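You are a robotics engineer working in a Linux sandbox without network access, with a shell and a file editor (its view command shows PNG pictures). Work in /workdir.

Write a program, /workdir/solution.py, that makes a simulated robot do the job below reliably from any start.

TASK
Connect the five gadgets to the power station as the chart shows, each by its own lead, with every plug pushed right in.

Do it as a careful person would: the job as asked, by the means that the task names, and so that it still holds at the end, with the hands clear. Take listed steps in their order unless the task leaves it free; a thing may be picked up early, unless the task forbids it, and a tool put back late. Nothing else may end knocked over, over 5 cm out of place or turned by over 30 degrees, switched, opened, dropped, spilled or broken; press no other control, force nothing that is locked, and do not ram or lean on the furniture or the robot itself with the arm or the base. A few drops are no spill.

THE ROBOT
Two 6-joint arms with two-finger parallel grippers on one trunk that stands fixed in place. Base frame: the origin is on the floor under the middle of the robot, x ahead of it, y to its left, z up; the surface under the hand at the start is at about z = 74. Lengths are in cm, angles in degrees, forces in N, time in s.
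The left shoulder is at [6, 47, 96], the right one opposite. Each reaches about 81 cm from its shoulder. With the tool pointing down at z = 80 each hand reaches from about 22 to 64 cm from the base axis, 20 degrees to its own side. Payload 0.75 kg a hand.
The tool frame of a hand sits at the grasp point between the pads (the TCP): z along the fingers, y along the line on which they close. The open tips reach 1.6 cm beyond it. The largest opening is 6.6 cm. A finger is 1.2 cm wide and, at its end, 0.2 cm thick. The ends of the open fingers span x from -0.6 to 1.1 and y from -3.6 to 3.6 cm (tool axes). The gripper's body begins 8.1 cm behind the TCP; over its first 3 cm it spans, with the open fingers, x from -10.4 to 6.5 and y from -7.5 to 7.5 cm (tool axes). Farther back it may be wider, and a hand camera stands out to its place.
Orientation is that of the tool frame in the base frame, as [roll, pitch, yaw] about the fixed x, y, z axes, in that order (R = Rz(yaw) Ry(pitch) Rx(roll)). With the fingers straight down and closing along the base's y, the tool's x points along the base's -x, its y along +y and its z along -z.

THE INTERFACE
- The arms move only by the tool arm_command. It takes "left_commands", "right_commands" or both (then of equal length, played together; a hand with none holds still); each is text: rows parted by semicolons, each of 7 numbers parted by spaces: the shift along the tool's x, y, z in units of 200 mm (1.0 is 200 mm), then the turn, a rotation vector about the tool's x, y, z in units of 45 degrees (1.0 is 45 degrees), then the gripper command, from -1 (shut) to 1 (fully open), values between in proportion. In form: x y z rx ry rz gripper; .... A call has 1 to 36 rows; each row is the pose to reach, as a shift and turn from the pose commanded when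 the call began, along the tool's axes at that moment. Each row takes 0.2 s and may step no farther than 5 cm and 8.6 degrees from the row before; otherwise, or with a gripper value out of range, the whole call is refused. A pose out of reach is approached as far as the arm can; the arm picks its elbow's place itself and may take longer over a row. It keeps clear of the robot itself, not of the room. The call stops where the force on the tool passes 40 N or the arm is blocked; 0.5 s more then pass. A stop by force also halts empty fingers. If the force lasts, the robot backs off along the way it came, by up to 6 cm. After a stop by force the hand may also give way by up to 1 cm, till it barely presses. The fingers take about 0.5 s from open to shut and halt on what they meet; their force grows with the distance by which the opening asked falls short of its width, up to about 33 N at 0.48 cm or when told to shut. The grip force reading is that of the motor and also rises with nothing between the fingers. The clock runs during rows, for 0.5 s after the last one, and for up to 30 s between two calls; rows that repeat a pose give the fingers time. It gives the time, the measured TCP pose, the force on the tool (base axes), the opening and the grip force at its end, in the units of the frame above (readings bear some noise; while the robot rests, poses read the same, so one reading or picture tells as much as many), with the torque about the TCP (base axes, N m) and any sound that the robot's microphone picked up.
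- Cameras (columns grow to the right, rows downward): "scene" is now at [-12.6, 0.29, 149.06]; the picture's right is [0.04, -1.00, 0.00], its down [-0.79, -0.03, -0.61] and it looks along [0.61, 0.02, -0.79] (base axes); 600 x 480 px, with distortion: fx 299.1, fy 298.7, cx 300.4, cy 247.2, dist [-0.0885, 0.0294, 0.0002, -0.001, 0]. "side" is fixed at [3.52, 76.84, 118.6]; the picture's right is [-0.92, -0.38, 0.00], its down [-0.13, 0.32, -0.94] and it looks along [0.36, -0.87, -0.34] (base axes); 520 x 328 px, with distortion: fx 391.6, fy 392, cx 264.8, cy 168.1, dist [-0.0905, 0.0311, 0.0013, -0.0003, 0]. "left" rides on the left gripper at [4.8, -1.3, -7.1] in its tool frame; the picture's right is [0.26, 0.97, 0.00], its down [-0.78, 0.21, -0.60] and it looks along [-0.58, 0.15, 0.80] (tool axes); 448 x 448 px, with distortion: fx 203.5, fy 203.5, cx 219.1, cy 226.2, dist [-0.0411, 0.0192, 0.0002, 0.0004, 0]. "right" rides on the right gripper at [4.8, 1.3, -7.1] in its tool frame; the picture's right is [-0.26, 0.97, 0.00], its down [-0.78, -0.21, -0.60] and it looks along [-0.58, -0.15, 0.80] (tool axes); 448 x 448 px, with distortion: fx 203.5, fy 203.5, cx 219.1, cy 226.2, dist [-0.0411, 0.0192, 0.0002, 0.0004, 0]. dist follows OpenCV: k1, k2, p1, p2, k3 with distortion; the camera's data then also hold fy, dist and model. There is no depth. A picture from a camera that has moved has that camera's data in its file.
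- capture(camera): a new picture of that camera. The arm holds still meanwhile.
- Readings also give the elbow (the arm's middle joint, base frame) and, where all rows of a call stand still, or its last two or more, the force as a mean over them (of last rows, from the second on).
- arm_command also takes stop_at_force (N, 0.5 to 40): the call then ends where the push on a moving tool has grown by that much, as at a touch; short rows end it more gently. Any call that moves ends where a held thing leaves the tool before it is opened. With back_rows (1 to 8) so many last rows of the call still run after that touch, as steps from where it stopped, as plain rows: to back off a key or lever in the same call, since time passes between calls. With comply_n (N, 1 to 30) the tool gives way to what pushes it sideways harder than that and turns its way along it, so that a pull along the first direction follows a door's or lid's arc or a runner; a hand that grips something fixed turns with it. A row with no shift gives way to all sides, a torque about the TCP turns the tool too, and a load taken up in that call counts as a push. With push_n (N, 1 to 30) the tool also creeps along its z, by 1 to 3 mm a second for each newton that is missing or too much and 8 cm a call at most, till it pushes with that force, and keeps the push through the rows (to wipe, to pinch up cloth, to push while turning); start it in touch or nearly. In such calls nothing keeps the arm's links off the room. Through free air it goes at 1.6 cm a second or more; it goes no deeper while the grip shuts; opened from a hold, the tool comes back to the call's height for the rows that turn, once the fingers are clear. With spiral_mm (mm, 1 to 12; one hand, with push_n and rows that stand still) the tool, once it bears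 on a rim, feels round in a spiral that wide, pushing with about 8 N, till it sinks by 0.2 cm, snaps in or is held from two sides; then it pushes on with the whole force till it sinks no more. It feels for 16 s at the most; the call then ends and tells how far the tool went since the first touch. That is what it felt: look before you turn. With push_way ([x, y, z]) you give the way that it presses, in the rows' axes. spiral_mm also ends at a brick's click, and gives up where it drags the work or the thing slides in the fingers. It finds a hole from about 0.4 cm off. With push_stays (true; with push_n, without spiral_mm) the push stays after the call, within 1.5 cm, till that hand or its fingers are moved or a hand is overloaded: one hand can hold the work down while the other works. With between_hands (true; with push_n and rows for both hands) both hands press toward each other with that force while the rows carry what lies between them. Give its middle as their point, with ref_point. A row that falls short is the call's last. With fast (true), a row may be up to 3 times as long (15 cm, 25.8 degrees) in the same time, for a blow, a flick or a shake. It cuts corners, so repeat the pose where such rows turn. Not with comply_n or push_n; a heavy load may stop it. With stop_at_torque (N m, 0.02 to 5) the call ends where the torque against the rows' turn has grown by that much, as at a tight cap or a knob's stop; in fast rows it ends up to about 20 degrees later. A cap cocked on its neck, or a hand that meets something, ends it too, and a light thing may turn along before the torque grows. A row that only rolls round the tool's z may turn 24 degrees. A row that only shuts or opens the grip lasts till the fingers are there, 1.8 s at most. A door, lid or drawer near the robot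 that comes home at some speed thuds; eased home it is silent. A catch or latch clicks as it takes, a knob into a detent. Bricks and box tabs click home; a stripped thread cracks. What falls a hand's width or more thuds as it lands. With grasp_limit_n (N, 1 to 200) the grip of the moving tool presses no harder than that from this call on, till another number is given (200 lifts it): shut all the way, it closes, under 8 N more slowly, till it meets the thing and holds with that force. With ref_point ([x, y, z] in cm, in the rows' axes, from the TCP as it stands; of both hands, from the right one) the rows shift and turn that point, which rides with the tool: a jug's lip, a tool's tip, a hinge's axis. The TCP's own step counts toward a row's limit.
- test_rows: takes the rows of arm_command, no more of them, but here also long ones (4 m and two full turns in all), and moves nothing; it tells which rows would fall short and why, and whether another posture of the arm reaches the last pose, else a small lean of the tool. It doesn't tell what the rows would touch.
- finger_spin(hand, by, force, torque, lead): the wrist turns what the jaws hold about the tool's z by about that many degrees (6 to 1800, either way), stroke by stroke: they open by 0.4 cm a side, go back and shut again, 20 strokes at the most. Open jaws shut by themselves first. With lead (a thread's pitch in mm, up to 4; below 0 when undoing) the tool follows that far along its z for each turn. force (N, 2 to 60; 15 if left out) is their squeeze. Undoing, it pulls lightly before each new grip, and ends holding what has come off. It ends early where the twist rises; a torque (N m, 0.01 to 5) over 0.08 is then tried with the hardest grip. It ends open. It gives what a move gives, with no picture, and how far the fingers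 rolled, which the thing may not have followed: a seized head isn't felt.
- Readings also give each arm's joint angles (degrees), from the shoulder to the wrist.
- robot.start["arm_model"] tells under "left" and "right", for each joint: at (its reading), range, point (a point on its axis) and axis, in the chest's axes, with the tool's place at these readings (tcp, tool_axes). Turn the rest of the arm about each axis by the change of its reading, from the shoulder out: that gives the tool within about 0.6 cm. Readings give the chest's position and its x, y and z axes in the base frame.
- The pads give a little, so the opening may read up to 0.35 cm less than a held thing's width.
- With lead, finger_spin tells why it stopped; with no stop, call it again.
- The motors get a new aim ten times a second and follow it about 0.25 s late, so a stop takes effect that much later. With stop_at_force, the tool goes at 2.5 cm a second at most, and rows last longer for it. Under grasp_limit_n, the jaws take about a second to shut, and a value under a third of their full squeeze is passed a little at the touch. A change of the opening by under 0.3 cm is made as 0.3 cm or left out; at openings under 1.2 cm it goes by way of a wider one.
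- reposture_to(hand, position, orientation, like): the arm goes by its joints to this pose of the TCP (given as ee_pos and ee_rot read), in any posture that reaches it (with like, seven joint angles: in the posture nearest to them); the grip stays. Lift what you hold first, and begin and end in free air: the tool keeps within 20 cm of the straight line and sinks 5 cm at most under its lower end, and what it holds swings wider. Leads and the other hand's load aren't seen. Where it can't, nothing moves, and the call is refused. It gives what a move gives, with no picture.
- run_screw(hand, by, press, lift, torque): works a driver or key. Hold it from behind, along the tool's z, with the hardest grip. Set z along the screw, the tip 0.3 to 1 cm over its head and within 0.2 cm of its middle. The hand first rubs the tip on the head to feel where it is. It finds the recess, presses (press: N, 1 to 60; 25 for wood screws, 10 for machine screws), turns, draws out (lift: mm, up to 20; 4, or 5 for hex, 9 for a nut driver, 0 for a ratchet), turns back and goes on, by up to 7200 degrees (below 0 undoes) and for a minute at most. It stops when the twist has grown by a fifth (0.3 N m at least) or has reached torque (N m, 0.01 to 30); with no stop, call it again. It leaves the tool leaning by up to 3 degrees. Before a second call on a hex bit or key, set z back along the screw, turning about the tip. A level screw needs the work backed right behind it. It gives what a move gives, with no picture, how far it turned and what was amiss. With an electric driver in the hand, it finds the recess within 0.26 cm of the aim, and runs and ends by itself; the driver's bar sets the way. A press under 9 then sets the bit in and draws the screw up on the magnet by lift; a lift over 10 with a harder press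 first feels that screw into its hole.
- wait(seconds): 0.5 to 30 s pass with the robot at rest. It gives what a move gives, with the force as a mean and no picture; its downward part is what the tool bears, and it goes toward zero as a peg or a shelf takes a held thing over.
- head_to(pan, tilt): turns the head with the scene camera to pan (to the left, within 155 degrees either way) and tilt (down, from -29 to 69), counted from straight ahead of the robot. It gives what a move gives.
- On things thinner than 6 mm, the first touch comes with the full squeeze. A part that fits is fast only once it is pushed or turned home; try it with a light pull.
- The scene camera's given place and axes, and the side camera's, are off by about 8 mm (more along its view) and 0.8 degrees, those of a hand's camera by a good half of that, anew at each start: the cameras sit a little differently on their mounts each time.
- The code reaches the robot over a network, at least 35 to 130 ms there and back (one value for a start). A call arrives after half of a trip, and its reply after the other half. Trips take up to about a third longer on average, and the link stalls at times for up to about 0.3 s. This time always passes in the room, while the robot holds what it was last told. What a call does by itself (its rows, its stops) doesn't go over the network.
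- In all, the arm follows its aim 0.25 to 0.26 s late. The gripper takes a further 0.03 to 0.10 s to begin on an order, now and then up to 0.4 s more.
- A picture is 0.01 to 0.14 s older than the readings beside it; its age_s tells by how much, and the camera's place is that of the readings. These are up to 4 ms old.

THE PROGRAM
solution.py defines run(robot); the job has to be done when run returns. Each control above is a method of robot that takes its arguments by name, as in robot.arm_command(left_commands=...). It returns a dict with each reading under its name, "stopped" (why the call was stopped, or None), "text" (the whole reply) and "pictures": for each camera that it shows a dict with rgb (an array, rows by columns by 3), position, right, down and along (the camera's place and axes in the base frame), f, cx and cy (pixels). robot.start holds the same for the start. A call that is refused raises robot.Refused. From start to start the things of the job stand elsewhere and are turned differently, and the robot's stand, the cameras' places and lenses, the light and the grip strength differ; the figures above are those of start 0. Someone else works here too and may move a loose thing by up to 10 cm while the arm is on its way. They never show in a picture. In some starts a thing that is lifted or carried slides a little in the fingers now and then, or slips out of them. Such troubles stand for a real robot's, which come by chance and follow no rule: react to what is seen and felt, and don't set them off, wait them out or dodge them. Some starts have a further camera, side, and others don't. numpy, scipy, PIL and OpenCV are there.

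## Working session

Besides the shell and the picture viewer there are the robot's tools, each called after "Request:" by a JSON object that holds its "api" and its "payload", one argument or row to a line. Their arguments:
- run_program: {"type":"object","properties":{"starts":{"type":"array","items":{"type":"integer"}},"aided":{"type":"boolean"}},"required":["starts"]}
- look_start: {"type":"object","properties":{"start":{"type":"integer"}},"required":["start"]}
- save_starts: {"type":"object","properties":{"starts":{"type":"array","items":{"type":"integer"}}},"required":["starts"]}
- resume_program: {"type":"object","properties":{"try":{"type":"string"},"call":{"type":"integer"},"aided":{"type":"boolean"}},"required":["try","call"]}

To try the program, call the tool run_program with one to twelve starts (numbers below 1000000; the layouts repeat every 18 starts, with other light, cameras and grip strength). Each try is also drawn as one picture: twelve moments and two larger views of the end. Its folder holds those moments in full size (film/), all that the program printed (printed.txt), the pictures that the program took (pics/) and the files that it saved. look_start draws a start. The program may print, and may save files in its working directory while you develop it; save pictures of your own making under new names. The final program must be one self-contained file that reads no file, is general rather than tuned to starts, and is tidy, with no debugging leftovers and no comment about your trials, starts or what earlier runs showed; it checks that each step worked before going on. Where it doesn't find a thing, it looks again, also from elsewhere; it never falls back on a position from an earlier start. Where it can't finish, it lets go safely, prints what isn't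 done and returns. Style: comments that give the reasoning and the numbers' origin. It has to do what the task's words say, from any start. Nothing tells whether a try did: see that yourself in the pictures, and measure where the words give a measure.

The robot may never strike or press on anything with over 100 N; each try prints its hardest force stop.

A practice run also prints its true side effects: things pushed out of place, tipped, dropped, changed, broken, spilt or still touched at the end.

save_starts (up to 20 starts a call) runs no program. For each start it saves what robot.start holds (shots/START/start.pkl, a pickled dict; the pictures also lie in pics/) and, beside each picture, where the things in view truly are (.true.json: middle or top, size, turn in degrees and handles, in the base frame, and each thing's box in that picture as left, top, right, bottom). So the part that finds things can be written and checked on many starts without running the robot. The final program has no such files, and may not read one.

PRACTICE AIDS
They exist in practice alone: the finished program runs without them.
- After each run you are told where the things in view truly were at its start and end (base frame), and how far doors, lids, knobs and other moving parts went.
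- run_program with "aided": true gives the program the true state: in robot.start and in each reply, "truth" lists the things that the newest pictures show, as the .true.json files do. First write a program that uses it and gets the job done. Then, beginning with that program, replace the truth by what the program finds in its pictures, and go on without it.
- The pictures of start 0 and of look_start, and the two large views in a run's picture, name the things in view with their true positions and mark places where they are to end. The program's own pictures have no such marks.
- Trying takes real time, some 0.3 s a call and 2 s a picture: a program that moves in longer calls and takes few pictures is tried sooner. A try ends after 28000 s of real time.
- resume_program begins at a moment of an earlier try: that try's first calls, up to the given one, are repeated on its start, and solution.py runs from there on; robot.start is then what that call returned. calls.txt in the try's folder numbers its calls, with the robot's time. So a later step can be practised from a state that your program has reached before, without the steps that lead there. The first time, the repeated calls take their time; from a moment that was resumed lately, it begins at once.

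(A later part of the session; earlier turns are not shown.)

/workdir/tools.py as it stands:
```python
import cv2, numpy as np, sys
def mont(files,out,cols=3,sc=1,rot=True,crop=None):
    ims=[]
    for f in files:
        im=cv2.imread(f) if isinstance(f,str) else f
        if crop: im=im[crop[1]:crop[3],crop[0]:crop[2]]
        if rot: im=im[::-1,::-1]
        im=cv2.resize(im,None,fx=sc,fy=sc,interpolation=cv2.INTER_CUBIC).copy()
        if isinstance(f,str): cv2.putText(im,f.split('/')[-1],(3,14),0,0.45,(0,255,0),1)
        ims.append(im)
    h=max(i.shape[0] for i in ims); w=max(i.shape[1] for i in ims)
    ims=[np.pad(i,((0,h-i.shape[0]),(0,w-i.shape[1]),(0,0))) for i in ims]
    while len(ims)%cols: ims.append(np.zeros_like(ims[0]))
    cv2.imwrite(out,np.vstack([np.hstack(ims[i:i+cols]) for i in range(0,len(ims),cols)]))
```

Request:
{"api": "run_program", "payload": {
  "starts": [9012,9005,9015,9002,9011,9001,9006,9008,9013,9003,9007,9016]
}}

```text
start 9012: the program ran to its end; ended at 1402 s after 923 calls; force stops 6, the hardest at 40 N; side effects: none; picture: runs/046_start9012/film.png
truly, at the start (base frame, cm): red charging lead middle [33.8, -21.1, 75.1]; red wide plug middle [45.2, -18.0, 75.3], turned -89.0 degrees; red small plug middle [45.3, -23.8, 75.5], turned -89.0 degrees; yellow charging lead middle [33.0, 19.3, 75.1]; yellow wide plug middle [44.3, 22.5, 75.3], turned -89.0 degrees; yellow small plug middle [44.3, 16.7, 75.3], turned -89.0 degrees; black charging lead middle [33.3, 5.9, 75.1]; black wide plug middle [44.6, 9.0, 75.3], turned -89.0 degrees; black small plug middle [44.7, 3.2, 75.5], turned -89.0 degrees; white charging lead middle [34.1, -34.6, 75.1]; white wide plug middle [45.4, -31.5, 75.3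], turned -89.0 degrees; white small plug middle [45.4, -37.3, 75.3], turned -89.0 degrees; purple charging lead middle [33.5, -7.6, 75.1]; purple wide plug middle [44.9, -4.5, 75.3], turned -89.0 degrees; purple small plug middle [44.9, -10.3, 75.3], turned -89.0 degrees; night light middle [60.1, -29.6, 79.5], turned -89.0 degrees
truly, at the end (base frame, cm): red charging lead middle [44.0, -10.1, 76.2]; red wide plug middle [50.7, 3.2, 78.1], turned -89.0 degrees; red small plug middle [56.1, -20.1, 77.1], turned -90.0 degrees; yellow charging lead middle [44.3, 12.7, 76.4]; yellow wide plug middle [50.8, -0.6, 78.1], turned 91.0 degrees; yellow small plug middle [55.6, 23.3, 77.1], turned 92.0 degrees; black charging lead middle [43.9, -18.0, 76.3]; black wide plug middle [50.7, -4.5, 78.1], turned -86.0 degrees; black small plug middle [55.7, -29.5, 77.1], turned -90.0 degrees; white charging lead middle [46.3, 3.9, 77.5]; white wide plug middle [50.9, -8.2, 78.1], turned -89.0 degrees; white small plug middle [56.4, 13.0, 77.0], turned -88.0 degrees; purple charging lead middle [42.9, -25.5, 76.0]; purple wide plug middle [51.0, -12.0, 78.1], turned -88.0 degrees; purple small plug middle [52.4, -39.3, 77.1], turned -90.0 degrees; battery pack middle [58.9, -39.1, 76.9], turned -89.0 degrees
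Setback: the black wide plug seems to have slid in the fingers.
Setback: the yellow wide plug seems to have slid in the fingers.
Setback: the yellow wide plug seems to have slid in the fingers.
[641] regrip yellow wide plug 1.86
bs~ ps~ pw rs rw~ rw bs~ bw bw~ bw bs yw~ ys yw yw yw~ yw ww~ ws~ ps ww ws~ ws
real 1365 sim 1402.4 calls 923 home 10

start 9005: the program ran to its end; ended at 1135 s after 783 calls; force stops 5, the hardest at 40 N; side effects: none; picture: runs/046_start9005/film.png
truly, at the start (base frame, cm): red charging lead middle [33.4, -18.8, 75.1]; red wide plug middle [44.8, -16.1, 75.3], turned -91.0 degrees; red small plug middle [44.8, -21.9, 75.5], turned -91.0 degrees; yellow charging lead middle [33.9, 21.7, 75.1]; yellow wide plug middle [45.3, 24.4, 75.3], turned -91.0 degrees; yellow small plug middle [45.1, 18.6, 75.3], turned -91.0 degrees; black charging lead middle [33.7, 8.2, 75.1]; black wide plug middle [45.2, 10.9, 75.3], turned -91.0 degrees; black small plug middle [45.1, 5.1, 75.5], turned -91.0 degrees; white charging lead middle [33.2, -32.3, 75.1]; white wide plug middle [44.6, -29.6, 75.3], turned -91.0 degrees; white small plug middle [44.4, -35.4, 75.3], turned -91.0 degrees; purple charging lead middle [33.5, -5.3, 75.1]; purple wide plug middle [45.0, -2.6, 75.3], turned -91.0 degrees; purple small plug middle [44.8, -8.4, 75.3], turned -91.0 degrees; charging board middle [44.1, -5.5, 76.0], turned -91.0 degrees
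truly, at the end (base frame, cm): red charging lead middle [43.7, -8.1, 76.2]; red wide plug middle [50.9, 4.9, 78.0], turned -86.0 degrees; red small plug middle [55.6, -18.6, 77.1], turned -92.0 degrees; yellow charging lead middle [46.6, 14.0, 76.4]; yellow wide plug middle [50.9, 1.3, 78.1], turned -92.0 degrees; yellow small plug middle [56.6, 24.9, 77.1], turned -89.0 degrees; black charging lead middle [43.7, -16.0, 76.3]; black wide plug middle [50.9, -2.6, 78.1], turned -91.0 degrees; black small plug middle [55.0, -28.1, 77.1], turned -92.0 degrees; white charging lead middle [47.1, 7.1, 77.7]; white wide plug middle [50.9, -6.4, 78.1], turned -91.0 degrees; white small plug middle [57.4, 14.4, 77.1], turned -91.0 degrees; purple charging lead middle [42.2, -23.5, 75.9]; purple wide plug middle [50.8, -10.2, 78.1], turned -90.0 degrees; purple small plug middle [51.3, -37.5, 77.1], turned -93.0 degrees; battery pack middle [57.7, -37.6, 76.9], turned -91.0 degrees
ps~ bs~ pw rs rw~ rw bs~ bs~ bw bs yw ys ww~ ws~ ps ww ws~ ws
real 1158 sim 1134.7 calls 783 home 10

start 9015: the program ran to its end; ended at 1252 s after 809 calls; force stops 1, the hardest at 40 N; side effects: none; picture: runs/046_start9015/film.png
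truly, at the start (base frame, cm): red charging lead middle [32.2, -20.5, 75.1]; red wide plug middle [43.6, -17.6, 75.3], turned -90.0 degrees; red small plug middle [43.6, -23.4, 75.5], turned -90.0 degrees; yellow charging lead middle [32.2, 20.0, 75.1]; yellow wide plug middle [43.6, 22.9, 75.3], turned -90.0 degrees; yellow small plug middle [43.5, 17.1, 75.3], turned -90.0 degrees; black charging lead middle [32.2, 6.5, 75.1]; black wide plug middle [43.6, 9.4, 75.3], turned -90.0 degrees; black small plug middle [43.6, 3.6, 75.5], turned -90.0 degrees; white charging lead middle [32.2, -34.0, 75.1]; white wide plug middle [43.6, -31.1, 75.3], turned -90.0 degrees; white small plug middle [43.5, -36.9, 75.3], turned -90.0 degrees; purple charging lead middle [32.2, -7.0, 75.1]; purple wide plug middle [43.6, -4.1, 75.3], turned -90.0 degrees; purple small plug middle [43.5, -9.9, 75.3], turned -90.0 degrees; charging board middle [42.7, -7.0, 76.0], turned -90.0 degrees
truly, at the end (base frame, cm): red charging lead middle [42.4, -9.4, 76.2]; red wide plug middle [49.5, 3.6, 78.1], turned -89.0 degrees; red small plug middle [54.4, -20.0, 77.1], turned -91.0 degrees; yellow charging lead middle [45.0, 12.3, 76.4]; yellow wide plug middle [49.5, -0.2, 78.1], turned -90.0 degrees; yellow small plug middle [54.9, 23.5, 77.1], turned -87.0 degrees; black charging lead middle [42.4, -17.6, 76.4]; black wide plug middle [49.5, -4.1, 78.1], turned -88.0 degrees; black small plug middle [53.9, -29.5, 77.1], turned -92.0 degrees; white charging lead middle [45.6, 5.6, 77.7]; white wide plug middle [49.5, -7.8, 78.1], turned -91.0 degrees; white small plug middle [55.9, 13.0, 77.0], turned -90.0 degrees; purple charging lead middle [41.2, -25.1, 76.0]; purple wide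 plug middle [49.5, -11.7, 78.1], turned -90.0 degrees; purple small plug middle [50.4, -39.0, 77.1], turned -91.0 degrees; battery pack middle [56.8, -39.0, 76.9], turned -90.0 degrees
[385] drag black small plug -2
Setback: a cord lay against the black small plug.
[722] regrip white small plug 1.58
ps~ bs~ pw rs rw~ rw bs~ bw~ bw bs bs yw ys ww~ ws~ ps ww ws~ ws
real 1257 sim 1251.5 calls 809 home 10

start 9002: the program ran to its end; ended at 1676 s after 1164 calls; force stops 4, the hardest at 40 N; side effects: none; picture: runs/046_start9002/film.png
truly, at the start (base frame, cm): red charging lead middle [27.2, -20.5, 75.1]; red wide plug middle [38.6, -17.6, 75.3], turned -90.0 degrees; red small plug middle [38.6, -23.4, 75.5], turned -90.0 degrees; yellow charging lead middle [27.2, 20.0, 75.1]; yellow wide plug middle [38.6, 22.9, 75.3], turned -90.0 degrees; yellow small plug middle [38.5, 17.1, 75.3], turned -90.0 degrees; black charging lead middle [27.2, 6.5, 75.1]; black wide plug middle [38.6, 9.4, 75.3], turned -90.0 degrees; black small plug middle [38.6, 3.6, 75.5], turned -90.0 degrees; white charging lead middle [27.2, -34.0, 75.1]; white wide plug middle [38.6, -31.1, 75.3], turned -90.0 degrees; white small plug middle [38.5, -36.9, 75.3], turned -90.0 degrees; purple charging lead middle [27.2, -7.0, 75.1]; purple wide plug middle [38.6, -4.1, 75.3], turned -90.0 degrees; purple small plug middle [38.5, -9.9, 75.3], turned -90.0 degrees; charging board middle [37.7, -7.0, 76.0], turned -90.0 degrees
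truly, at the end (base frame, cm): red charging lead middle [37.6, -9.2, 75.9]; red wide plug middle [44.6, 3.7, 78.1], turned -89.0 degrees; red small plug middle [49.6, -19.8, 77.1], turned -92.0 degrees; yellow charging lead middle [40.1, 12.4, 76.4]; yellow wide plug middle [44.6, -0.1, 78.1], turned -91.0 degrees; yellow small plug middle [49.9, 23.5, 77.1], turned -88.0 degrees; black charging lead middle [37.6, -17.4, 76.1]; black wide plug middle [44.6, -4.0, 78.1], turned -89.0 degrees; black small plug middle [49.1, -29.3, 77.1], turned -92.0 degrees; white charging lead middle [40.2, 4.7, 77.7]; white wide plug middle [44.7, -7.7, 78.1], turned -90.0 degrees; white small plug middle [51.0, 13.2, 77.1], turned -90.0 degrees; purple charging lead middle [36.3, -25.3, 76.4]; purple wide plug middle [44.7, -11.5, 78.1], turned -90.0 degrees; purple small plug middle [45.6, -38.9, 77.1], turned -90.0 degrees; battery pack middle [52.0, -38.9, 76.9], turned -90.0 degrees
[170] result red small plug missed
[193] result red small plug missed
[221] result red small plug missed
[244] result red small plug missed
[267] result red small plug missed
Setback: the red small plug did not go into its socket.
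[405] drag purple small plug 0.5
Setback: a cord lay against the purple small plug.
[780] drag purple small plug -2
Setback: a cord lay against the purple small plug.
  [809] heard: pop
Setback: the right arm met something.
[832] push again purple wide plug 0.8
[850] result purple wide plug stuck
[859] drag purple small plug -2
Setback: a cord lay against the purple small plug.
Setback: the right arm was stopped on its way.
ps~ bs~ pw~ rs rs rw~ rw ps~ ps~ bs~ bw bs yw ys ww~ ps~ pw ps ps ps~ ps ww ws~ ws pw pw
real 1548 sim 1676.2 calls 1164 home 10

start 9011: the program ran to its end; ended at 1071 s after 751 calls; force stops 1, the hardest at 40 N; side effects: none; picture: runs/046_start9011/film.png
truly, at the start (base frame, cm): red charging lead middle [27.2, -20.5, 75.1]; red wide plug middle [38.6, -17.6, 75.3], turned -90.0 degrees; red small plug middle [38.6, -23.4, 75.5], turned -90.0 degrees; yellow charging lead middle [27.2, 20.0, 75.1]; yellow wide plug middle [38.6, 22.9, 75.3], turned -90.0 degrees; yellow small plug middle [38.5, 17.1, 75.3], turned -90.0 degrees; black charging lead middle [27.2, 6.5, 75.1]; black wide plug middle [38.6, 9.4, 75.3], turned -90.0 degrees; black small plug middle [38.6, 3.6, 75.5], turned -90.0 degrees; white charging lead middle [27.2, -34.0, 75.1]; white wide plug middle [38.6, -31.1, 75.3], turned -90.0 degrees; white small plug middle [38.5, -36.9, 75.3], turned -90.0 degrees; purple charging lead middle [27.2, -7.0, 75.1]; purple wide plug middle [38.6, -4.1, 75.3], turned -90.0 degrees; purple small plug middle [38.5, -9.9, 75.3], turned -90.0 degrees; power station middle [51.1, -4.0, 79.1], turned -90.0 degrees
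truly, at the end (base frame, cm): red charging lead middle [37.5, -9.2, 76.0]; red wide plug middle [44.5, 3.6, 78.1], turned -90.0 degrees; red small plug middle [49.5, -19.9, 77.1], turned -91.0 degrees; yellow charging lead middle [40.0, 12.5, 76.4]; yellow wide plug middle [44.5, -0.2, 78.1], turned -92.0 degrees; yellow small plug middle [49.9, 23.5, 77.1], turned -89.0 degrees; black charging lead middle [37.4, -17.5, 76.1]; black wide plug middle [44.5, -4.1, 78.1], turned -89.0 degrees; black small plug middle [48.9, -29.4, 77.1], turned -91.0 degrees; white charging lead middle [40.2, 4.9, 77.7]; white wide plug middle [44.5, -7.9, 78.1], turned -90.0 degrees; white small plug middle [50.9, 13.0, 77.1], turned -90.0 degrees; purple charging lead middle [36.1, -25.5, 76.2]; purple wide plug middle [44.4, -11.7, 78.1], turned -88.0 degrees; purple small plug middle [45.4, -39.0, 77.1], turned -90.0 degrees; battery pack middle [51.8, -39.0, 76.9], turned -90.0 degrees
bs~ ps~ pw~ rs rw~ rw bs~ bw bs yw ys ww~ pw ps ww ws~ ws
real 1108 sim 1070.7 calls 751 home 10

start 9001: the program ran to its end; ended at 1097 s after 776 calls; force stops 8, the hardest at 40 N; side effects: none; picture: runs/046_start9001/film.png
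truly, at the start (base frame, cm): red charging lead middle [33.8, -9.2, 75.1]; red wide plug middle [45.2, -6.4, 75.3], turned -90.0 degrees; red small plug middle [45.2, -12.2, 75.5], turned -90.0 degrees; yellow charging lead middle [34.0, 31.2, 75.1]; yellow wide plug middle [45.5, 34.1, 75.3], turned -90.0 degrees; yellow small plug middle [45.3, 28.3, 75.3], turned -90.0 degrees; black charging lead middle [34.0, 17.8, 75.1]; black wide plug middle [45.4, 20.6, 75.3], turned -90.0 degrees; black small plug middle [45.4, 14.8, 75.5], turned -90.0 degrees; white charging lead middle [33.7, -22.7, 75.1]; white wide plug middle [45.1, -19.9, 75.3], turned -90.0 degrees; white small plug middle [45.0, -25.7, 75.3], turned -90.0 degrees; purple charging lead middle [33.9, 4.2, 75.1]; purple wide plug middle [45.3, 7.1, 75.3], turned -90.0 degrees; purple small plug middle [45.1, 1.3, 75.3], turned -90.0 degrees; charging board middle [44.4, 4.2, 76.0], turned -90.0 degrees
truly, at the end (base frame, cm): red charging lead middle [44.4, 1.1, 76.5]; red wide plug middle [51.2, 14.8, 78.1], turned -89.0 degrees; red small plug middle [55.9, -8.8, 77.1], turned -91.0 degrees; yellow charging lead middle [46.8, 23.6, 76.4]; yellow wide plug middle [51.2, 11.1, 78.1], turned -92.0 degrees; yellow small plug middle [56.7, 34.6, 77.1], turned -89.0 degrees; black charging lead middle [44.3, -5.1, 76.0]; black wide plug middle [51.2, 7.2, 78.1], turned -90.0 degrees; black small plug middle [55.5, -18.4, 77.1], turned -92.0 degrees; white charging lead middle [46.5, 15.1, 77.4]; white wide plug middle [51.2, 3.5, 78.1], turned -91.0 degrees; white small plug middle [57.7, 24.1, 77.1], turned -90.0 degrees; purple charging lead middle [42.8, -14.0, 76.1]; purple wide plug middle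 [51.2, -0.4, 78.1], turned -90.0 degrees; purple small plug middle [51.8, -27.8, 77.1], turned -91.0 degrees; battery pack middle [58.3, -27.9, 76.9], turned -90.0 degrees
bs~ ps~ pw rs rw~ rw bs~ bw bs yw ys ww~ ws~ ps ww~ ww ws~ ws
real 1111 sim 1096.5 calls 776 home 10

start 9006: the program ran to its end; ended at 1160 s after 770 calls; force stops 0; side effects: none; picture: runs/046_start9006/film.png
truly, at the start (base frame, cm): red charging lead middle [32.5, -10.1, 75.1]; red wide plug middle [43.9, -7.3, 75.3], turned -90.0 degrees; red small plug middle [43.9, -13.1, 75.5], turned -91.0 degrees; yellow charging lead middle [32.8, 30.4, 75.1]; yellow wide plug middle [44.3, 33.2, 75.3], turned -91.0 degrees; yellow small plug middle [44.1, 27.4, 75.3], turned -91.0 degrees; black charging lead middle [32.7, 16.9, 75.1]; black wide plug middle [44.1, 19.7, 75.3], turned -91.0 degrees; black small plug middle [44.1, 13.9, 75.5], turned -91.0 degrees; white charging lead middle [32.3, -23.6, 75.1]; white wide plug middle [43.8, -20.8, 75.3], turned -90.0 degrees; white small plug middle [43.6, -26.6, 75.3], turned -91.0 degrees; purple charging lead middle [32.6, 3.4, 75.1]; purple wide plug middle [44.0, 6.2, 75.3], turned -91.0 degrees; purple small plug middle [43.8, 0.4, 75.3], turned -91.0 degrees; charging board middle [43.1, 3.3, 76.0], turned -91.0 degrees
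truly, at the end (base frame, cm): red charging lead middle [42.9, 1.0, 76.2]; red wide plug middle [50.0, 13.9, 78.1], turned -90.0 degrees; red small plug middle [54.8, -9.8, 77.1], turned -91.0 degrees; yellow charging lead middle [45.5, 22.6, 76.4]; yellow wide plug middle [50.0, 10.2, 78.1], turned -92.0 degrees; yellow small plug middle [55.5, 33.6, 77.1], turned -86.0 degrees; black charging lead middle [42.8, -7.1, 76.4]; black wide plug middle [50.0, 6.3, 78.1], turned -90.0 degrees; black small plug middle [54.1, -19.3, 77.1], turned -92.0 degrees; white charging lead middle [45.0, 14.4, 77.5]; white wide plug middle [49.8, 2.6, 78.1], turned -93.0 degrees; white small plug middle [56.5, 23.2, 77.1], turned -90.0 degrees; purple charging lead middle [41.5, -14.8, 76.0]; purple wide plug middle [49.9, -1.3, 78.1], turned -89.0 degrees; purple small plug middle [50.5, -28.9, 77.1], turned -91.0 degrees; battery pack middle [56.9, -28.9, 76.9], turned -90.0 degrees
ps~ bs~ pw rs rw~ rw bs~ bw bs yw ys ww~ ws~ ps ww~ ww ws~ ws
real 1136 sim 1160.0 calls 770 home 10

start 9008: the program ran to its end; ended at 3517 s after 2270 calls; force stops 13, the hardest at 41 N; side effects: none; picture: runs/046_start9008/film.png
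truly, at the start (base frame, cm): red charging lead middle [28.2, -14.5, 75.1]; red wide plug middle [39.6, -11.7, 75.3], turned -90.0 degrees; red small plug middle [39.6, -17.5, 75.5], turned -91.0 degrees; yellow charging lead middle [28.5, 26.0, 75.1]; yellow wide plug middle [40.0, 28.8, 75.3], turned -90.0 degrees; yellow small plug middle [39.8, 23.0, 75.3], turned -91.0 degrees; black charging lead middle [28.4, 12.5, 75.1]; black wide plug middle [39.8, 15.3, 75.3], turned -90.0 degrees; black small plug middle [39.8, 9.5, 75.5], turned -91.0 degrees; white charging lead middle [28.0, -28.0, 75.1]; white wide plug middle [39.5, -25.2, 75.3], turned -90.0 degrees; white small plug middle [39.3, -31.0, 75.3], turned -91.0 degrees; purple charging lead middle [28.3, -1.0, 75.1]; purple wide plug middle [39.7, 1.8, 75.3], turned -90.0 degrees; purple small plug middle [39.5, -4.0, 75.3], turned -91.0 degrees; charging board middle [38.8, -1.1, 76.0], turned -91.0 degrees
truly, at the end (base frame, cm): red charging lead middle [38.1, -3.5, 75.8]; red wide plug middle [45.9, 9.3, 78.0], turned -85.0 degrees; red small plug middle [49.6, -14.2, 77.0], turned -90.0 degrees; yellow charging lead middle [43.0, 13.2, 77.0]; yellow wide plug middle [45.8, 5.7, 78.0], turned -91.0 degrees; yellow small plug middle [51.2, 28.5, 77.1], turned -68.0 degrees; black charging lead middle [41.0, -7.6, 76.5]; black wide plug middle [45.9, 1.8, 78.2], turned -90.0 degrees; black small plug middle [49.8, -23.2, 77.1], turned -96.0 degrees; white charging lead middle [40.1, -12.6, 77.3]; white wide plug middle [45.9, -2.0, 78.1], turned -91.0 degrees; white small plug middle [34.2, -19.8, 75.5], turned 50.0 degrees; purple charging lead middle [37.5, -19.0, 77.3]; purple wide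 plug middle [45.9, -5.8, 78.1], turned -90.0 degrees; purple small plug middle [46.5, -32.8, 77.1], turned -94.0 degrees; battery pack middle [53.0, -33.0, 76.9], turned -91.0 degrees
 drag black wide plug 0.5
Setback: a cord lay against the black wide plug.
[616] result yellow wide plug stuck
[683] drag purple small plug -2
Setback: a cord lay against the purple small plug.
[703] drag purple small plug -2
Setback: a cord lay against the purple small plug.
[860] drag white wide plug 0.5
Setback: a cord lay against the white wide plug.
  [896] heard: pop
[942] housing moved battery [  8.69 -31.67]
[1030] drag white small plug -2
Setback: the white small plug no longer lies as it did.
[1048] drag white small plug -2
Setback: the white small plug no longer lies as it did.
[1066] drag white small plug -2
Setback: the white small plug no longer lies as it did.
Setback: the white small plug no longer lies as it did.
Setback: the white small plug lay on edge.
Setback: the white small plug lay on edge.
Setback: the white small plug lay on edge.
Setback: the fingers missed the white small plug.
Setback: the fingers missed the white small plug.
Setback: the fingers missed the white small plug.
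Setback: the fingers missed the white small plug.
Setback: the fingers missed the white small plug.
Setback: the black wide plug no longer lies as it did.
Setback: the black wide plug no longer lies as it did.
[1582] regrip black wide plug 1.87
Setback: the black small plug seems to have slid in the fingers.
[1681] regrip black small plug 2.45
  [1686] heard: pop
[1707] result black small plug missed
[1730] result black small plug missed
[1758] result black small plug missed
[1786] result black small plug missed
[1815] result black small plug wrenched
Setback: the black small plug did not go into its socket.
[1844] push again white wide plug 0.77
  [1857] heard: pop
[1863] result white wide plug stuck
[1878] drag purple wide plug 0.5
Setback: a cord lay against the purple wide plug.
[1897] drag purple wide plug -0.8
Setback: a cord lay against the purple wide plug.
[1914] drag purple wide plug 0.5
Setback: a cord lay against the purple wide plug.
[2078] housing moved fan [ 11.72 -13.22]
Setback: the right arm was stopped on its way.
Setback: the right hand met something on the board.
[2161] regrip white wide plug 1.82
[2246] push again purple wide plug 0.33
[2260] result purple wide plug stuck
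ps~ bs~ pw~ rs rw~ rw bw~ yw ys ps~ ps~ bs~ bw bw bw~ yw bw~ yw ww~ ws~ ps~ ps~ ps~ pw ps ww ww ps ws~ ws ws ws ws~ ws ws~ ws~ ws~ ws ws~ ws~ ws~ ws ws ws~ ws ws ws ws ws bw~ bw bw bw bs bs pw~ pw~ pw~ pw~ bs~ bs pw ww ww ww~ ww
real 2980 sim 3516.6 calls 2270 home 9

start 9013: the program ran to its end; ended at 1217 s after 813 calls; force stops 7, the hardest at 40 N; side effects: none; picture: runs/046_start9013/film.png
truly, at the start (base frame, cm): red charging lead middle [32.2, -10.5, 75.1]; red wide plug middle [43.6, -7.6, 75.3], turned -90.0 degrees; red small plug middle [43.6, -13.4, 75.5], turned -90.0 degrees; yellow charging lead middle [32.2, 30.0, 75.1]; yellow wide plug middle [43.6, 32.9, 75.3], turned -90.0 degrees; yellow small plug middle [43.5, 27.1, 75.3], turned -90.0 degrees; black charging lead middle [32.2, 16.5, 75.1]; black wide plug middle [43.6, 19.4, 75.3], turned -90.0 degrees; black small plug middle [43.6, 13.6, 75.5], turned -90.0 degrees; white charging lead middle [32.2, -24.0, 75.1]; white wide plug middle [43.6, -21.1, 75.3], turned -90.0 degrees; white small plug middle [43.5, -26.9, 75.3], turned -90.0 degrees; purple charging lead middle [32.2, 3.0, 75.1]; purple wide plug middle [43.6, 5.9, 75.3], turned -90.0 degrees; purple small plug middle [43.5, 0.1, 75.3], turned -90.0 degrees; alarm clock middle [59.3, 23.0, 78.8], turned -90.0 degrees
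truly, at the end (base frame, cm): red charging lead middle [42.5, 0.5, 76.2]; red wide plug middle [49.6, 13.6, 78.1], turned -89.0 degrees; red small plug middle [54.3, -10.1, 77.1], turned -89.0 degrees; yellow charging lead middle [45.1, 22.4, 76.4]; yellow wide plug middle [49.6, 9.8, 78.1], turned -90.0 degrees; yellow small plug middle [54.9, 33.5, 77.1], turned -89.0 degrees; black charging lead middle [41.3, -7.9, 76.2]; black wide plug middle [49.6, 6.0, 78.0], turned -90.0 degrees; black small plug middle [51.7, -19.2, 77.1], turned -92.0 degrees; white charging lead middle [44.6, 14.0, 77.5]; white wide plug middle [49.6, 2.2, 78.1], turned -91.0 degrees; white small plug middle [55.9, 23.0, 77.1], turned -90.0 degrees; purple charging lead middle [41.2, -14.8, 76.0]; purple wide plug middle [49.5, -1.7, 78.0], turned -88.0 degrees; purple small plug middle [50.4, -29.0, 77.1], turned -90.0 degrees; travel speaker middle [59.1, 33.5, 78.6], turned -90.0 degrees
[574] regrip purple small plug 1.58
[606] housing moved night light [ 10.43 -22.36]
[759] housing moved fan [ 12.6  -12.94]
[768] push again black wide plug 0.28
[792] result black wide plug stuck
ps~ pw~ pw rs rw~ rw bs~ bw bs yw ys ww~ ws~ ps ww~ ww ws~ ws
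real 1185 sim 1217.4 calls 813 home 10

start 9003: the program ran to its end; ended at 1142 s after 798 calls; force stops 5, the hardest at 40 N; side effects: none; picture: runs/046_start9003/film.png
truly, at the start (base frame, cm): red charging lead middle [32.2, -10.5, 75.1]; red wide plug middle [43.6, -7.6, 75.3], turned -90.0 degrees; red small plug middle [43.6, -13.4, 75.5], turned -90.0 degrees; yellow charging lead middle [32.2, 30.0, 75.1]; yellow wide plug middle [43.6, 32.9, 75.3], turned -90.0 degrees; yellow small plug middle [43.5, 27.1, 75.3], turned -90.0 degrees; black charging lead middle [32.2, 16.5, 75.1]; black wide plug middle [43.6, 19.4, 75.3], turned -90.0 degrees; black small plug middle [43.6, 13.6, 75.5], turned -90.0 degrees; white charging lead middle [32.2, -24.0, 75.1]; white wide plug middle [43.6, -21.1, 75.3], turned -90.0 degrees; white small plug middle [43.5, -26.9, 75.3], turned -90.0 degrees; purple charging lead middle [32.2, 3.0, 75.1]; purple wide plug middle [43.6, 5.9, 75.3], turned -90.0 degrees; purple small plug middle [43.5, 0.1, 75.3], turned -90.0 degrees; alarm clock middle [59.3, 23.0, 78.8], turned -90.0 degrees
truly, at the end (base frame, cm): red charging lead middle [42.4, 0.6, 76.2]; red wide plug middle [49.5, 13.6, 78.1], turned -89.0 degrees; red small plug middle [54.5, -10.0, 77.1], turned -91.0 degrees; yellow charging lead middle [45.0, 22.4, 76.4]; yellow wide plug middle [49.5, 9.9, 78.1], turned -90.0 degrees; yellow small plug middle [54.9, 33.5, 77.1], turned -89.0 degrees; black charging lead middle [42.5, -7.5, 76.3]; black wide plug middle [49.5, 6.0, 78.1], turned -89.0 degrees; black small plug middle [53.9, -19.5, 77.1], turned -91.0 degrees; white charging lead middle [44.4, 14.0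, 77.5]; white wide plug middle [49.4, 2.3, 78.1], turned -91.0 degrees; white small plug middle [55.9, 23.0, 77.1], turned -90.0 degrees; purple charging lead middle [41.2, -15.2, 75.9]; purple wide plug middle [49.4, -1.7, 78.0], turned -87.0 degrees; purple small plug middle [50.4, -29.0, 77.1], turned -91.0 degrees; travel speaker middle [59.1, 33.5, 78.6], turned -90.0 degrees
ps~ bs~ pw~ pw rs rw~ rw bs~ bw bs yw ys ww~ ws~ ps ww~ ww ws~ ws
real 1138 sim 1142.2 calls 798 home 10

start 9007: the program ran to its end; ended at 1739 s after 1121 calls; force stops 0; side effects: none; picture: runs/046_start9007/film.png
truly, at the start (base frame, cm): red charging lead middle [27.9, -9.9, 75.1]; red wide plug middle [39.3, -7.1, 75.3], turned -90.0 degrees; red small plug middle [39.3, -12.8, 75.5], turned -90.0 degrees; yellow charging lead middle [28.2, 30.6, 75.1]; yellow wide plug middle [39.6, 33.4, 75.3], turned -90.0 degrees; yellow small plug middle [39.4, 27.7, 75.3], turned -90.0 degrees; black charging lead middle [28.1, 17.1, 75.1]; black wide plug middle [39.5, 19.9, 75.3], turned -90.0 degrees; black small plug middle [39.5, 14.2, 75.5], turned -90.0 degrees; white charging lead middle [27.8, -23.4, 75.1]; white wide plug middle [39.2, -20.6, 75.3], turned -90.0 degrees; white small plug middle [39.1, -26.3, 75.3], turned -90.0 degrees; purple charging lead middle [28.0, 3.6, 75.1]; purple wide plug middle [39.4, 6.4, 75.3], turned -90.0 degrees; purple small plug middle [39.2, 0.7, 75.3], turned -90.0 degrees; mini fan middle [54.3, -9.6, 80.0], turned -90.0 degrees
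truly, at the end (base frame, cm): red charging lead middle [37.2, 1.7, 76.0]; red wide plug middle [45.7, 14.1, 78.1], turned -89.0 degrees; red small plug middle [48.2, -8.8, 77.1], turned -98.0 degrees; yellow charging lead middle [42.2, 18.6, 77.1]; yellow wide plug middle [45.5, 10.6, 78.0], turned -97.0 degrees; yellow small plug middle [51.2, 33.6, 77.1], turned 99.0 degrees; black charging lead middle [39.1, -5.0, 76.1]; black wide plug middle [45.6, 6.7, 78.1], turned -93.0 degrees; black small plug middle [49.7, -18.8, 77.1], turned -93.0 degrees; white charging lead middle [40.4, 14.6, 77.4]; white wide plug middle [45.5, 2.9, 78.1], turned -94.0 degrees; white small plug middle [52.3, 23.5, 77.0], turned -90.0 degrees; purple charging lead middle [40.1, -14.7, 77.1]; purple wide plug middle [45.5, -1.0, 78.1], turned -90.0 degrees; purple small plug middle [46.0, -28.4, 77.1], turned -91.0 degrees; travel speaker middle [55.5, 33.9, 78.6], turned -89.0 degrees
[380] drag purple small plug 0.5
Setback: a cord lay against the purple small plug.
Setback: the black wide plug no longer lies as it did.
[471] drag black wide plug -0.8
Setback: a cord lay against the black wide plug.
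[495] drag black wide plug 0.5
Setback: a cord lay against the black wide plug.
  [531] heard: pop
[568] housing moved speaker [13.1  30.27]
Setback: the yellow small plug lay on edge.
[694] regrip yellow small plug 1.5
[792] drag purple wide plug 0.5
Setback: a cord lay against the purple wide plug.
[859] drag purple small plug -2
Setback: a cord lay against the purple small plug.
  [895] heard: thud
[1100] housing moved fan [ 10.58 -12.36]
ps~ bs~ pw~ rs rw~ rw bw~ yw ys ps~ ps~ bs~ bw bw bw bw ys ys~ bs ys~ ys ww~ pw pw ps~ ps~ ps ww~ ww ws~ ws
real 1661 sim 1738.9 calls 1121 home 10

start 9016: the program ran to its end; ended at 1168 s after 797 calls; force stops 5, the hardest at 40 N; side effects: none; picture: runs/046_start9016/film.png
truly, at the start (base frame, cm): red charging lead middle [33.0, -14.2, 75.1]; red wide plug middle [44.4, -11.1, 75.3], turned -89.0 degrees; red small plug middle [44.5, -16.9, 75.5], turned -89.0 degrees; yellow charging lead middle [32.4, 26.3, 75.1]; yellow wide plug middle [43.7, 29.4, 75.3], turned -89.0 degrees; yellow small plug middle [43.7, 23.6, 75.3], turned -89.0 degrees; black charging lead middle [32.6, 12.8, 75.1]; black wide plug middle [43.9, 15.9, 75.3], turned -89.0 degrees; black small plug middle [44.1, 10.1, 75.5], turned -89.0 degrees; white charging lead middle [33.2, -27.7, 75.1]; white wide plug middle [44.6, -24.6, 75.3], turned -89.0 degrees; white small plug middle [44.5, -30.4, 75.3], turned -89.0 degrees; purple charging lead middle [32.8, -0.7, 75.1]; purple wide plug middle [44.2, 2.4, 75.3], turned -89.0 degrees; purple small plug middle [44.1, -3.4, 75.3], turned -89.0 degrees; charging board middle [43.3, -0.5, 76.0], turned -89.0 degrees
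truly, at the end (base frame, cm): red charging lead middle [43.0, -3.4, 76.2]; red wide plug middle [49.9, 10.0, 78.0], turned -85.0 degrees; red small plug middle [55.2, -13.5, 77.1], turned -88.0 degrees; yellow charging lead middle [45.3, 18.9, 76.4]; yellow wide plug middle [50.0, 6.4, 78.1], turned -92.0 degrees; yellow small plug middle [55.0, 30.1, 77.1], turned -88.0 degrees; black charging lead middle [43.8, -12.5, 76.5]; black wide plug middle [50.1, 2.5, 78.1], turned -88.0 degrees; black small plug middle [54.9, -22.8, 77.1], turned -89.0 degrees; white charging lead middle [46.0, 11.9, 77.8]; white wide plug middle [50.1, -1.3, 78.1], turned -90.0 degrees; white small plug middle [56.2, 19.7, 77.1], turned -89.0 degrees; purple charging lead middle [43.0, -17.6, 76.1]; purple wide plug middle [50.2, -5.1, 78.1], turned -89.0 degrees; purple small plug middle [51.5, -32.4, 77.1], turned -90.0 degrees; battery pack middle [57.9, -32.3, 76.9], turned -89.0 degrees
[583] drag purple small plug 0.5
Setback: a cord lay against the purple small plug.
ps~ bs~ pw~ pw rs rw~ rw bs~ bw bs yw ys ww~ ws~ ps ps ww ws~ ws
real 1204 sim 1168.2 calls 797 home 10
```

```bash
cd /workdir; cat tmp/tp2.py; echo ----; cat tmp/sh.py; echo ----; cat tmp/simplan.py; echo ---; grep -E "survey|carry|direct|Setback|heard: pop" runs/046_start9008/log.txt | head -70 | cut -c1-220
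```

```text
from lab import *
# tp2.py per cols RUN:A:B ...
ims=[]
for a in sys.argv[3:]:
    r,A,B=a.split(':'); ims+=[top(e,int(sys.argv[1])) for e in load(r) if e['tag']=='survey' and int(A)<=e['n']<=int(B)]
mont(ims,'tmp/b.png',int(sys.argv[2]),1,rot=False)
----
# show kept views between two call numbers, cropped round the plug
from lab import *
run,a,b=sys.argv[1],int(sys.argv[2]),int(sys.argv[3]); r=int(sys.argv[4]) if len(sys.argv)>4 else 80
tags=sys.argv[5].split(',') if len(sys.argv)>5 else None
ims=[]
for e in load(run):
    if a<=e['n']<=b and e['tag'] not in('survey','chart') and (not tags or e['tag'] in tags):
        v=view(e); T=v.tool@e['held'] if 'held' in e else e['ppose']
        if T is None: T=v.tool@at(0,0,6)
        pts=v.pixels(apply(T,plug_edges(e['kind'],e['plug'].split()[0],apply(inv(T),v.camera[:3,3]))[:,:3]))
        c=np.clip(v.pixels(T[:3,3]),-50,500)
        ims.append(crop(v,c,r,320/(2*r),pts,label=f"{e['n']} {e['tag']}"))
mont(ims[:16],'tmp/b.png',4,1,rot=False)
----
# dry run of the planner on ideal states
from lab import *
class R: pass
def go(k):
    st=pickle.load(open(f'shots/{k}/start.pkl','rb')); r=R(); r.start=st; job=Job(r)
    import json; t=json.load(open(glob.glob(f'shots/{k}/pics/*scene*.true.json')[0])); t=t if isinstance(t,list) else t['things']
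    b=[x for x in t if x['name']=='purple wide plug'][0]; job.board=pose(about(Z,(b['yaw']+180)%180-90),(*np.subtract(b['centre'][:2],(.93,2.9)),74.9))
    H={h.name:h for h in job.kit.housings}
    for p,(c,g) in enumerate([('red','fan'),('yellow','speaker'),('black','night light'),('white','clock'),('purple','battery')]):
        a,b_=Plug(c,H['station'],p+1),Plug(c,H[g]); a.mate,b_.mate=b_,a; job.plugs+=[a,b_]
    for p in job.plugs: p.pose=at(0.93,[y for c,kd,y in HOME if c==p.colour and kd==p.kind][0],0.4)
    out=[]; cur={}
    def pick(g,plug): cur.update(p=plug,s=f'{plug.name[0]}{plug.name.split()[1][0]}{g.arm.side[0].upper()}{g.tilt}'+'b'*g.backwards); plug.side,plug.mate.side=side_of(plug),-side_of(plug); return 'flat'
    def put(arm,place):
        p=cur['p']; d=place[1,3]-p.mate.pose[1,3]; out.append(cur['s']+f'>{place[0,3]:.0f},{place[1,3]:.0f},{heading(place):.0f}')
        p.pose=pose(about(Z,0.75*heading(place)+35*side_of(p)),place[:3,3])
    job.feel_socket=lambda *a: None
    def ins(arm,s): p=cur['p']; p.pose=p.home; p.state='in'; out.append(cur['s'])
    job.pick,job.put_down,job.insert=pick,put,ins
    for _ in range(20):
        w=[p for p in job.plugs if p.state!='in']
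        if not w: break
        pts=np.vstack([np.vstack([cord_course(p.pose,p.mate.pose),apply(p.pose,np.outer(SPINE,X))[:,:2]]) for p in job.plugs])
        from scipy.spatial import cKDTree; tr=cKDTree(pts); job.room=lambda P: tr.query(P)[0]-0.4
        plug,act=job.next_step(w); act(plug)
    print(k,job.board[:2,3].round(0),*out)
for k in sys.argv[1:]: go(int(k))
---
[56] survey rew 0,-16 3 | reb 1,-11 4 | yew 1,30 176 | yef 1,24 176 | blw 1,11 178 | blb 1,16 -4 | whw 1,-24 -3 | whf 1,-30 -2 | puw 1,3 1 | puf 1,-3 -1
[58] carry purple small plug right 15 [ -5.  -13.5   0.    0. ] room 2.5 cost 3.86 
[79] survey rew 0,-16 3 | reb 1,-11 4 | yew 1,30 176 | yef 1,24 176 | blw 1,11 178 | blb 1,16 -4 | whw 1,-24 -3 | whf 1,-30 -2 | puw 1,3 -1 | puf -5,-14 0
[85] carry black small plug left 15 [-11.   7.   0.   0.] room 2.77 cost 4.01 
[105] survey rew 0,-16 3 | reb 1,-11 4 | yew 1,30 176 | yef 1,24 176 | blw 1,16 -0 | blb -11,7 0 | whw 1,-24 -3 | whf 1,-30 -2 | puw 1,3 -1 | puf -5,-14 0
[107] carry purple wide plug left 15 [-10.   10.5   0.  -15. ] room 2.33 cost 4.79 
[127] survey rew 0,-16 3 | reb 1,-11 4 | yew 1,30 176 | yef 1,24 176 | blw 1,16 -0 | blb -11,7 0 | whw 1,-24 -3 | whf 1,-30 -2 | puw -10,11 -15 | puf -5,-14 0
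[131] direct red small plug right 15 0.0
[180] survey rew 1,-10 0 | yew 1,30 176 | yef 1,24 176 | blw 1,16 -0 | blb -11,7 0 | whw 1,-24 -3 | whf 1,-30 -2 | puw -10,11 -15 | puf -5,-14 0
[182] carry red wide plug right 15 [-1.   3.5  0.   0. ] room 4.69 cost 0.8 
[202] survey rew -1,3 0 | yew 1,30 176 | yef 1,24 176 | blw 1,16 -0 | blb -11,7 0 | whw 1,-24 -3 | whf 1,-30 -2 | puw -10,11 -15 | puf -6,-11 -25
[204] direct red wide plug left 15 0.0
[252] survey yew 1,30 176 | yef 1,24 176 | blw 1,16 -0 | blb -11,7 0 | whw 1,-24 -3 | whf 1,-30 -2 | puw -10,11 -15 | puf -4,-4 -10
[254] carry black wide plug left 15 [-11.  27.   0.   0.] room 2.46 cost 4.94 
[274] survey yew 1,30 176 | yef 1,24 176 | blw -11,27 0 | blb -11,7 0 | whw 1,-24 -3 | whf 1,-30 -2 | puw -10,11 -15 | puf -4,-4 -10
[276] direct yellow wide plug left 15 0.0
[326] survey yef 1,23 63 | blw -6,21 58 | blb -11,7 0 | whw 1,-24 -3 | whf 1,-30 -2 | puw -10,11 -15 | puf -4,-4 -10
[328] direct yellow small plug left 15 0.0
[376] survey blw -6,21 58 | blb -11,7 0 | whw 1,-24 -3 | whf 1,-30 -2 | puw -10,11 -15 | puf -4,-4 -10
[378] carry purple small plug left 15 [-11.   2.   0.   0.] room 3.0 cost 3.25 
[390] Setback a cord lay against the purple small plug
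[394] survey blw -6,21 58 | blb -11,7 0 | whw 1,-24 -3 | whf 1,-30 -2 | puw -10,11 -15 | puf -1,-2 -10
[396] carry purple small plug right 15 [-10.    2.5   0.    0. ] room 2.48 cost 3.52 
[416] survey blw -6,21 58 | blb -11,7 0 | whw 1,-24 -3 | whf 1,-30 -2 | puw -10,11 -15 | puf -10,2 -0
[418] carry black small plug left 15 [ 0. -2.  0.  0.] room 3.4 cost 1.82 
[438] survey blw -6,21 58 | blb -0,-2 0 | whw 1,-24 -3 | whf 1,-30 -2 | puw -10,11 -15 | puf -10,2 -0
[443] survey blw -6,21 58 | blb -0,-2 0 | whw 1,-24 -3 | whf 1,-30 -2 | puw -10,11 -15 | puf -10,2 -0
[452] direct black wide plug left 15 0.37
[461] Setback the black wide plug no longer lies as it did
[464] survey blw -0,22 31 | blb 0,-2 -18 | whw 1,-24 -3 | whf 1,-30 -2 | puw -10,11 -15 | puf -10,2 -0
[466] direct black wide plug left 15 2.37
[484] Setback a cord lay against the black wide plug
[488] survey blw -3,24 31 | blb 0,-2 -18 | whw 1,-24 -3 | whf 1,-30 -2 | puw -10,11 -15 | puf -10,2 -0
[490] carry black wide plug left 15 [-6. 29.  0. 15.] room 4.21 cost 3.5 
[500] heard: pop
[501] Setback a cord lay against the black wide plug
[505] survey blw -3,27 47 | blb 0,-2 -18 | whw 1,-24 -3 | whf 1,-30 -2 | puw -10,11 -15 | puf -10,2 -0
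[520] survey yew 4,9 -29 | blw -3,27 47 | blb 0,-2 -18 | whw 1,-24 -3 | whf 1,-30 -2 | puw -10,11 -15 | puf -10,2 -0
[522] direct yellow wide plug left 15 0.0
[541] Setback a cord lay against the yellow wide plug
[545] survey yew 5,5 -27 | blw -2,24 64 | blb -19,35 -96 | whw 1,-24 -3 | whf 1,-30 -2 | puw -10,11 -15 | puf -10,2 -0
[547] carry black wide plug left 15 [ -7.  32.   0. -45.] room 5.01 cost 6.38 
[558] Setback a cord lay against the black wide plug
[562] survey yew 4,7 -40 | blw -3,27 64 | blb -19,35 -96 | whw 1,-24 -3 | whf 1,-30 -2 | puw -10,11 -15 | puf -10,2 -0
[564] direct yellow wide plug left 15 2.0
[634] survey blw -1,24 69 | blb -19,39 -94 | whw 1,-24 -3 | whf 1,-30 -2 | puw -10,11 -15 | puf -10,2 -0
[636] carry white wide plug right 15 [-10.   -7.5   0.    0. ] room 3.13 cost 5.17 
[656] survey blw -1,24 69 | blb -19,36 95 | whw -10,-8 -0 | whf 1,-30 0 | puw -10,11 -15 | puf -10,2 -0
[658] carry white small plug right 15 [ -4.  -31.5   0.  -45. ] room 2.3 cost 3.83 
[678] survey blw -1,24 69 | blb -19,36 95 | whw -10,-8 -0 | whf -4,-32 -45 | puw -10,11 -15 | puf -10,2 -0
[680] carry purple small plug right 15 [  0. -15.   0.   0.] room 4.02 cost 2.25 
[694] Setback a cord lay against the purple small plug
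[698] survey blw -1,24 69 | blb -19,36 95 | whw -10,-8 -0 | whf -4,-32 -45 | puw -11,12 15 | puf -10,2 2
[700] carry purple small plug right 15 [ -1.  -16.5   0.    0. ] room 5.82 cost 2.97 
[714] Setback a cord lay against the purple small plug
[718] survey blw -1,24 69 | blb -19,36 95 | whw -10,-8 -0 | whf -4,-32 -45 | puw -11,11 15 | puf -10,2 5
[720] carry purple small plug right 15 [  0. -14.   0.   0.] room 3.22 cost 4.28 
[741] survey blw -1,24 69 | blb -19,34 -96 | whw -10,-8 -0 | whf -4,-32 -45 | puw -11,11 15 | puf 0,-14 0
[743] direct purple wide plug right 15 0.76
[797] survey blw -1,24 69 | blb -19,34 -96 | whw -10,-8 -0 | whf -4,-32 -45 | puf 0,-14 0
[799] direct purple small plug right 15 0.0
[849] survey blw -1,24 69 | blb -19,40 -94 | whw -4,-15 25 | whf -4,-32 -45
[851] direct white wide plug right 15 0.14
[869] Setback a cord lay against the white wide plug
[873] survey blw -1,24 69 | blb -19,36 -94 | whw -1,-16 28 | whf -4,-32 -45
[875] direct white wide plug right 15 2.2
[896] heard: pop
[925] survey blw -1,24 69 | blb -19,36 -94 | whf -4,-30 -72
[947] survey blw -1,24 69 | blb -19,36 -94 | whf -4,-30 -72 | puf 2,-17 -3
[949] direct purple small plug right 15 0.0
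```

```bash
cd /workdir; grep -n "def top" -A14 lab.py; ./py tmp/tp2.py 6 4 046_start9008:56:470
```

```text
25:def top(e,per=6,x0=-21,x1=17,y=40,label=None):
26-    v=view(e); xs=np.arange(x1,x0,-1/per); ys=np.arange(y,-y,-1/per)
27-    P=np.stack(np.meshgrid(xs,ys,[0.3],indexing='ij'),-1)[:,:,0]; uv=v.pixels(P)
28-    im=sample(v.rgb,uv)[...,::-1]*((apply(inv(v.camera),P)[...,2]>2)[...,None]); im=(255*(im/255.)**0.85).astype(np.uint8).copy()
29-    cv2.putText(im,label or str(e['n']),(3,14),0,0.45,(0,0,0),2); return im
30:def tops(run,out='tmp/b.png',cols=3,sel=slice(None),per=6):
31-    mont([top(e,per) for e in load(run) if e['tag']=='survey'][sel],out,cols,1,rot=False)
```

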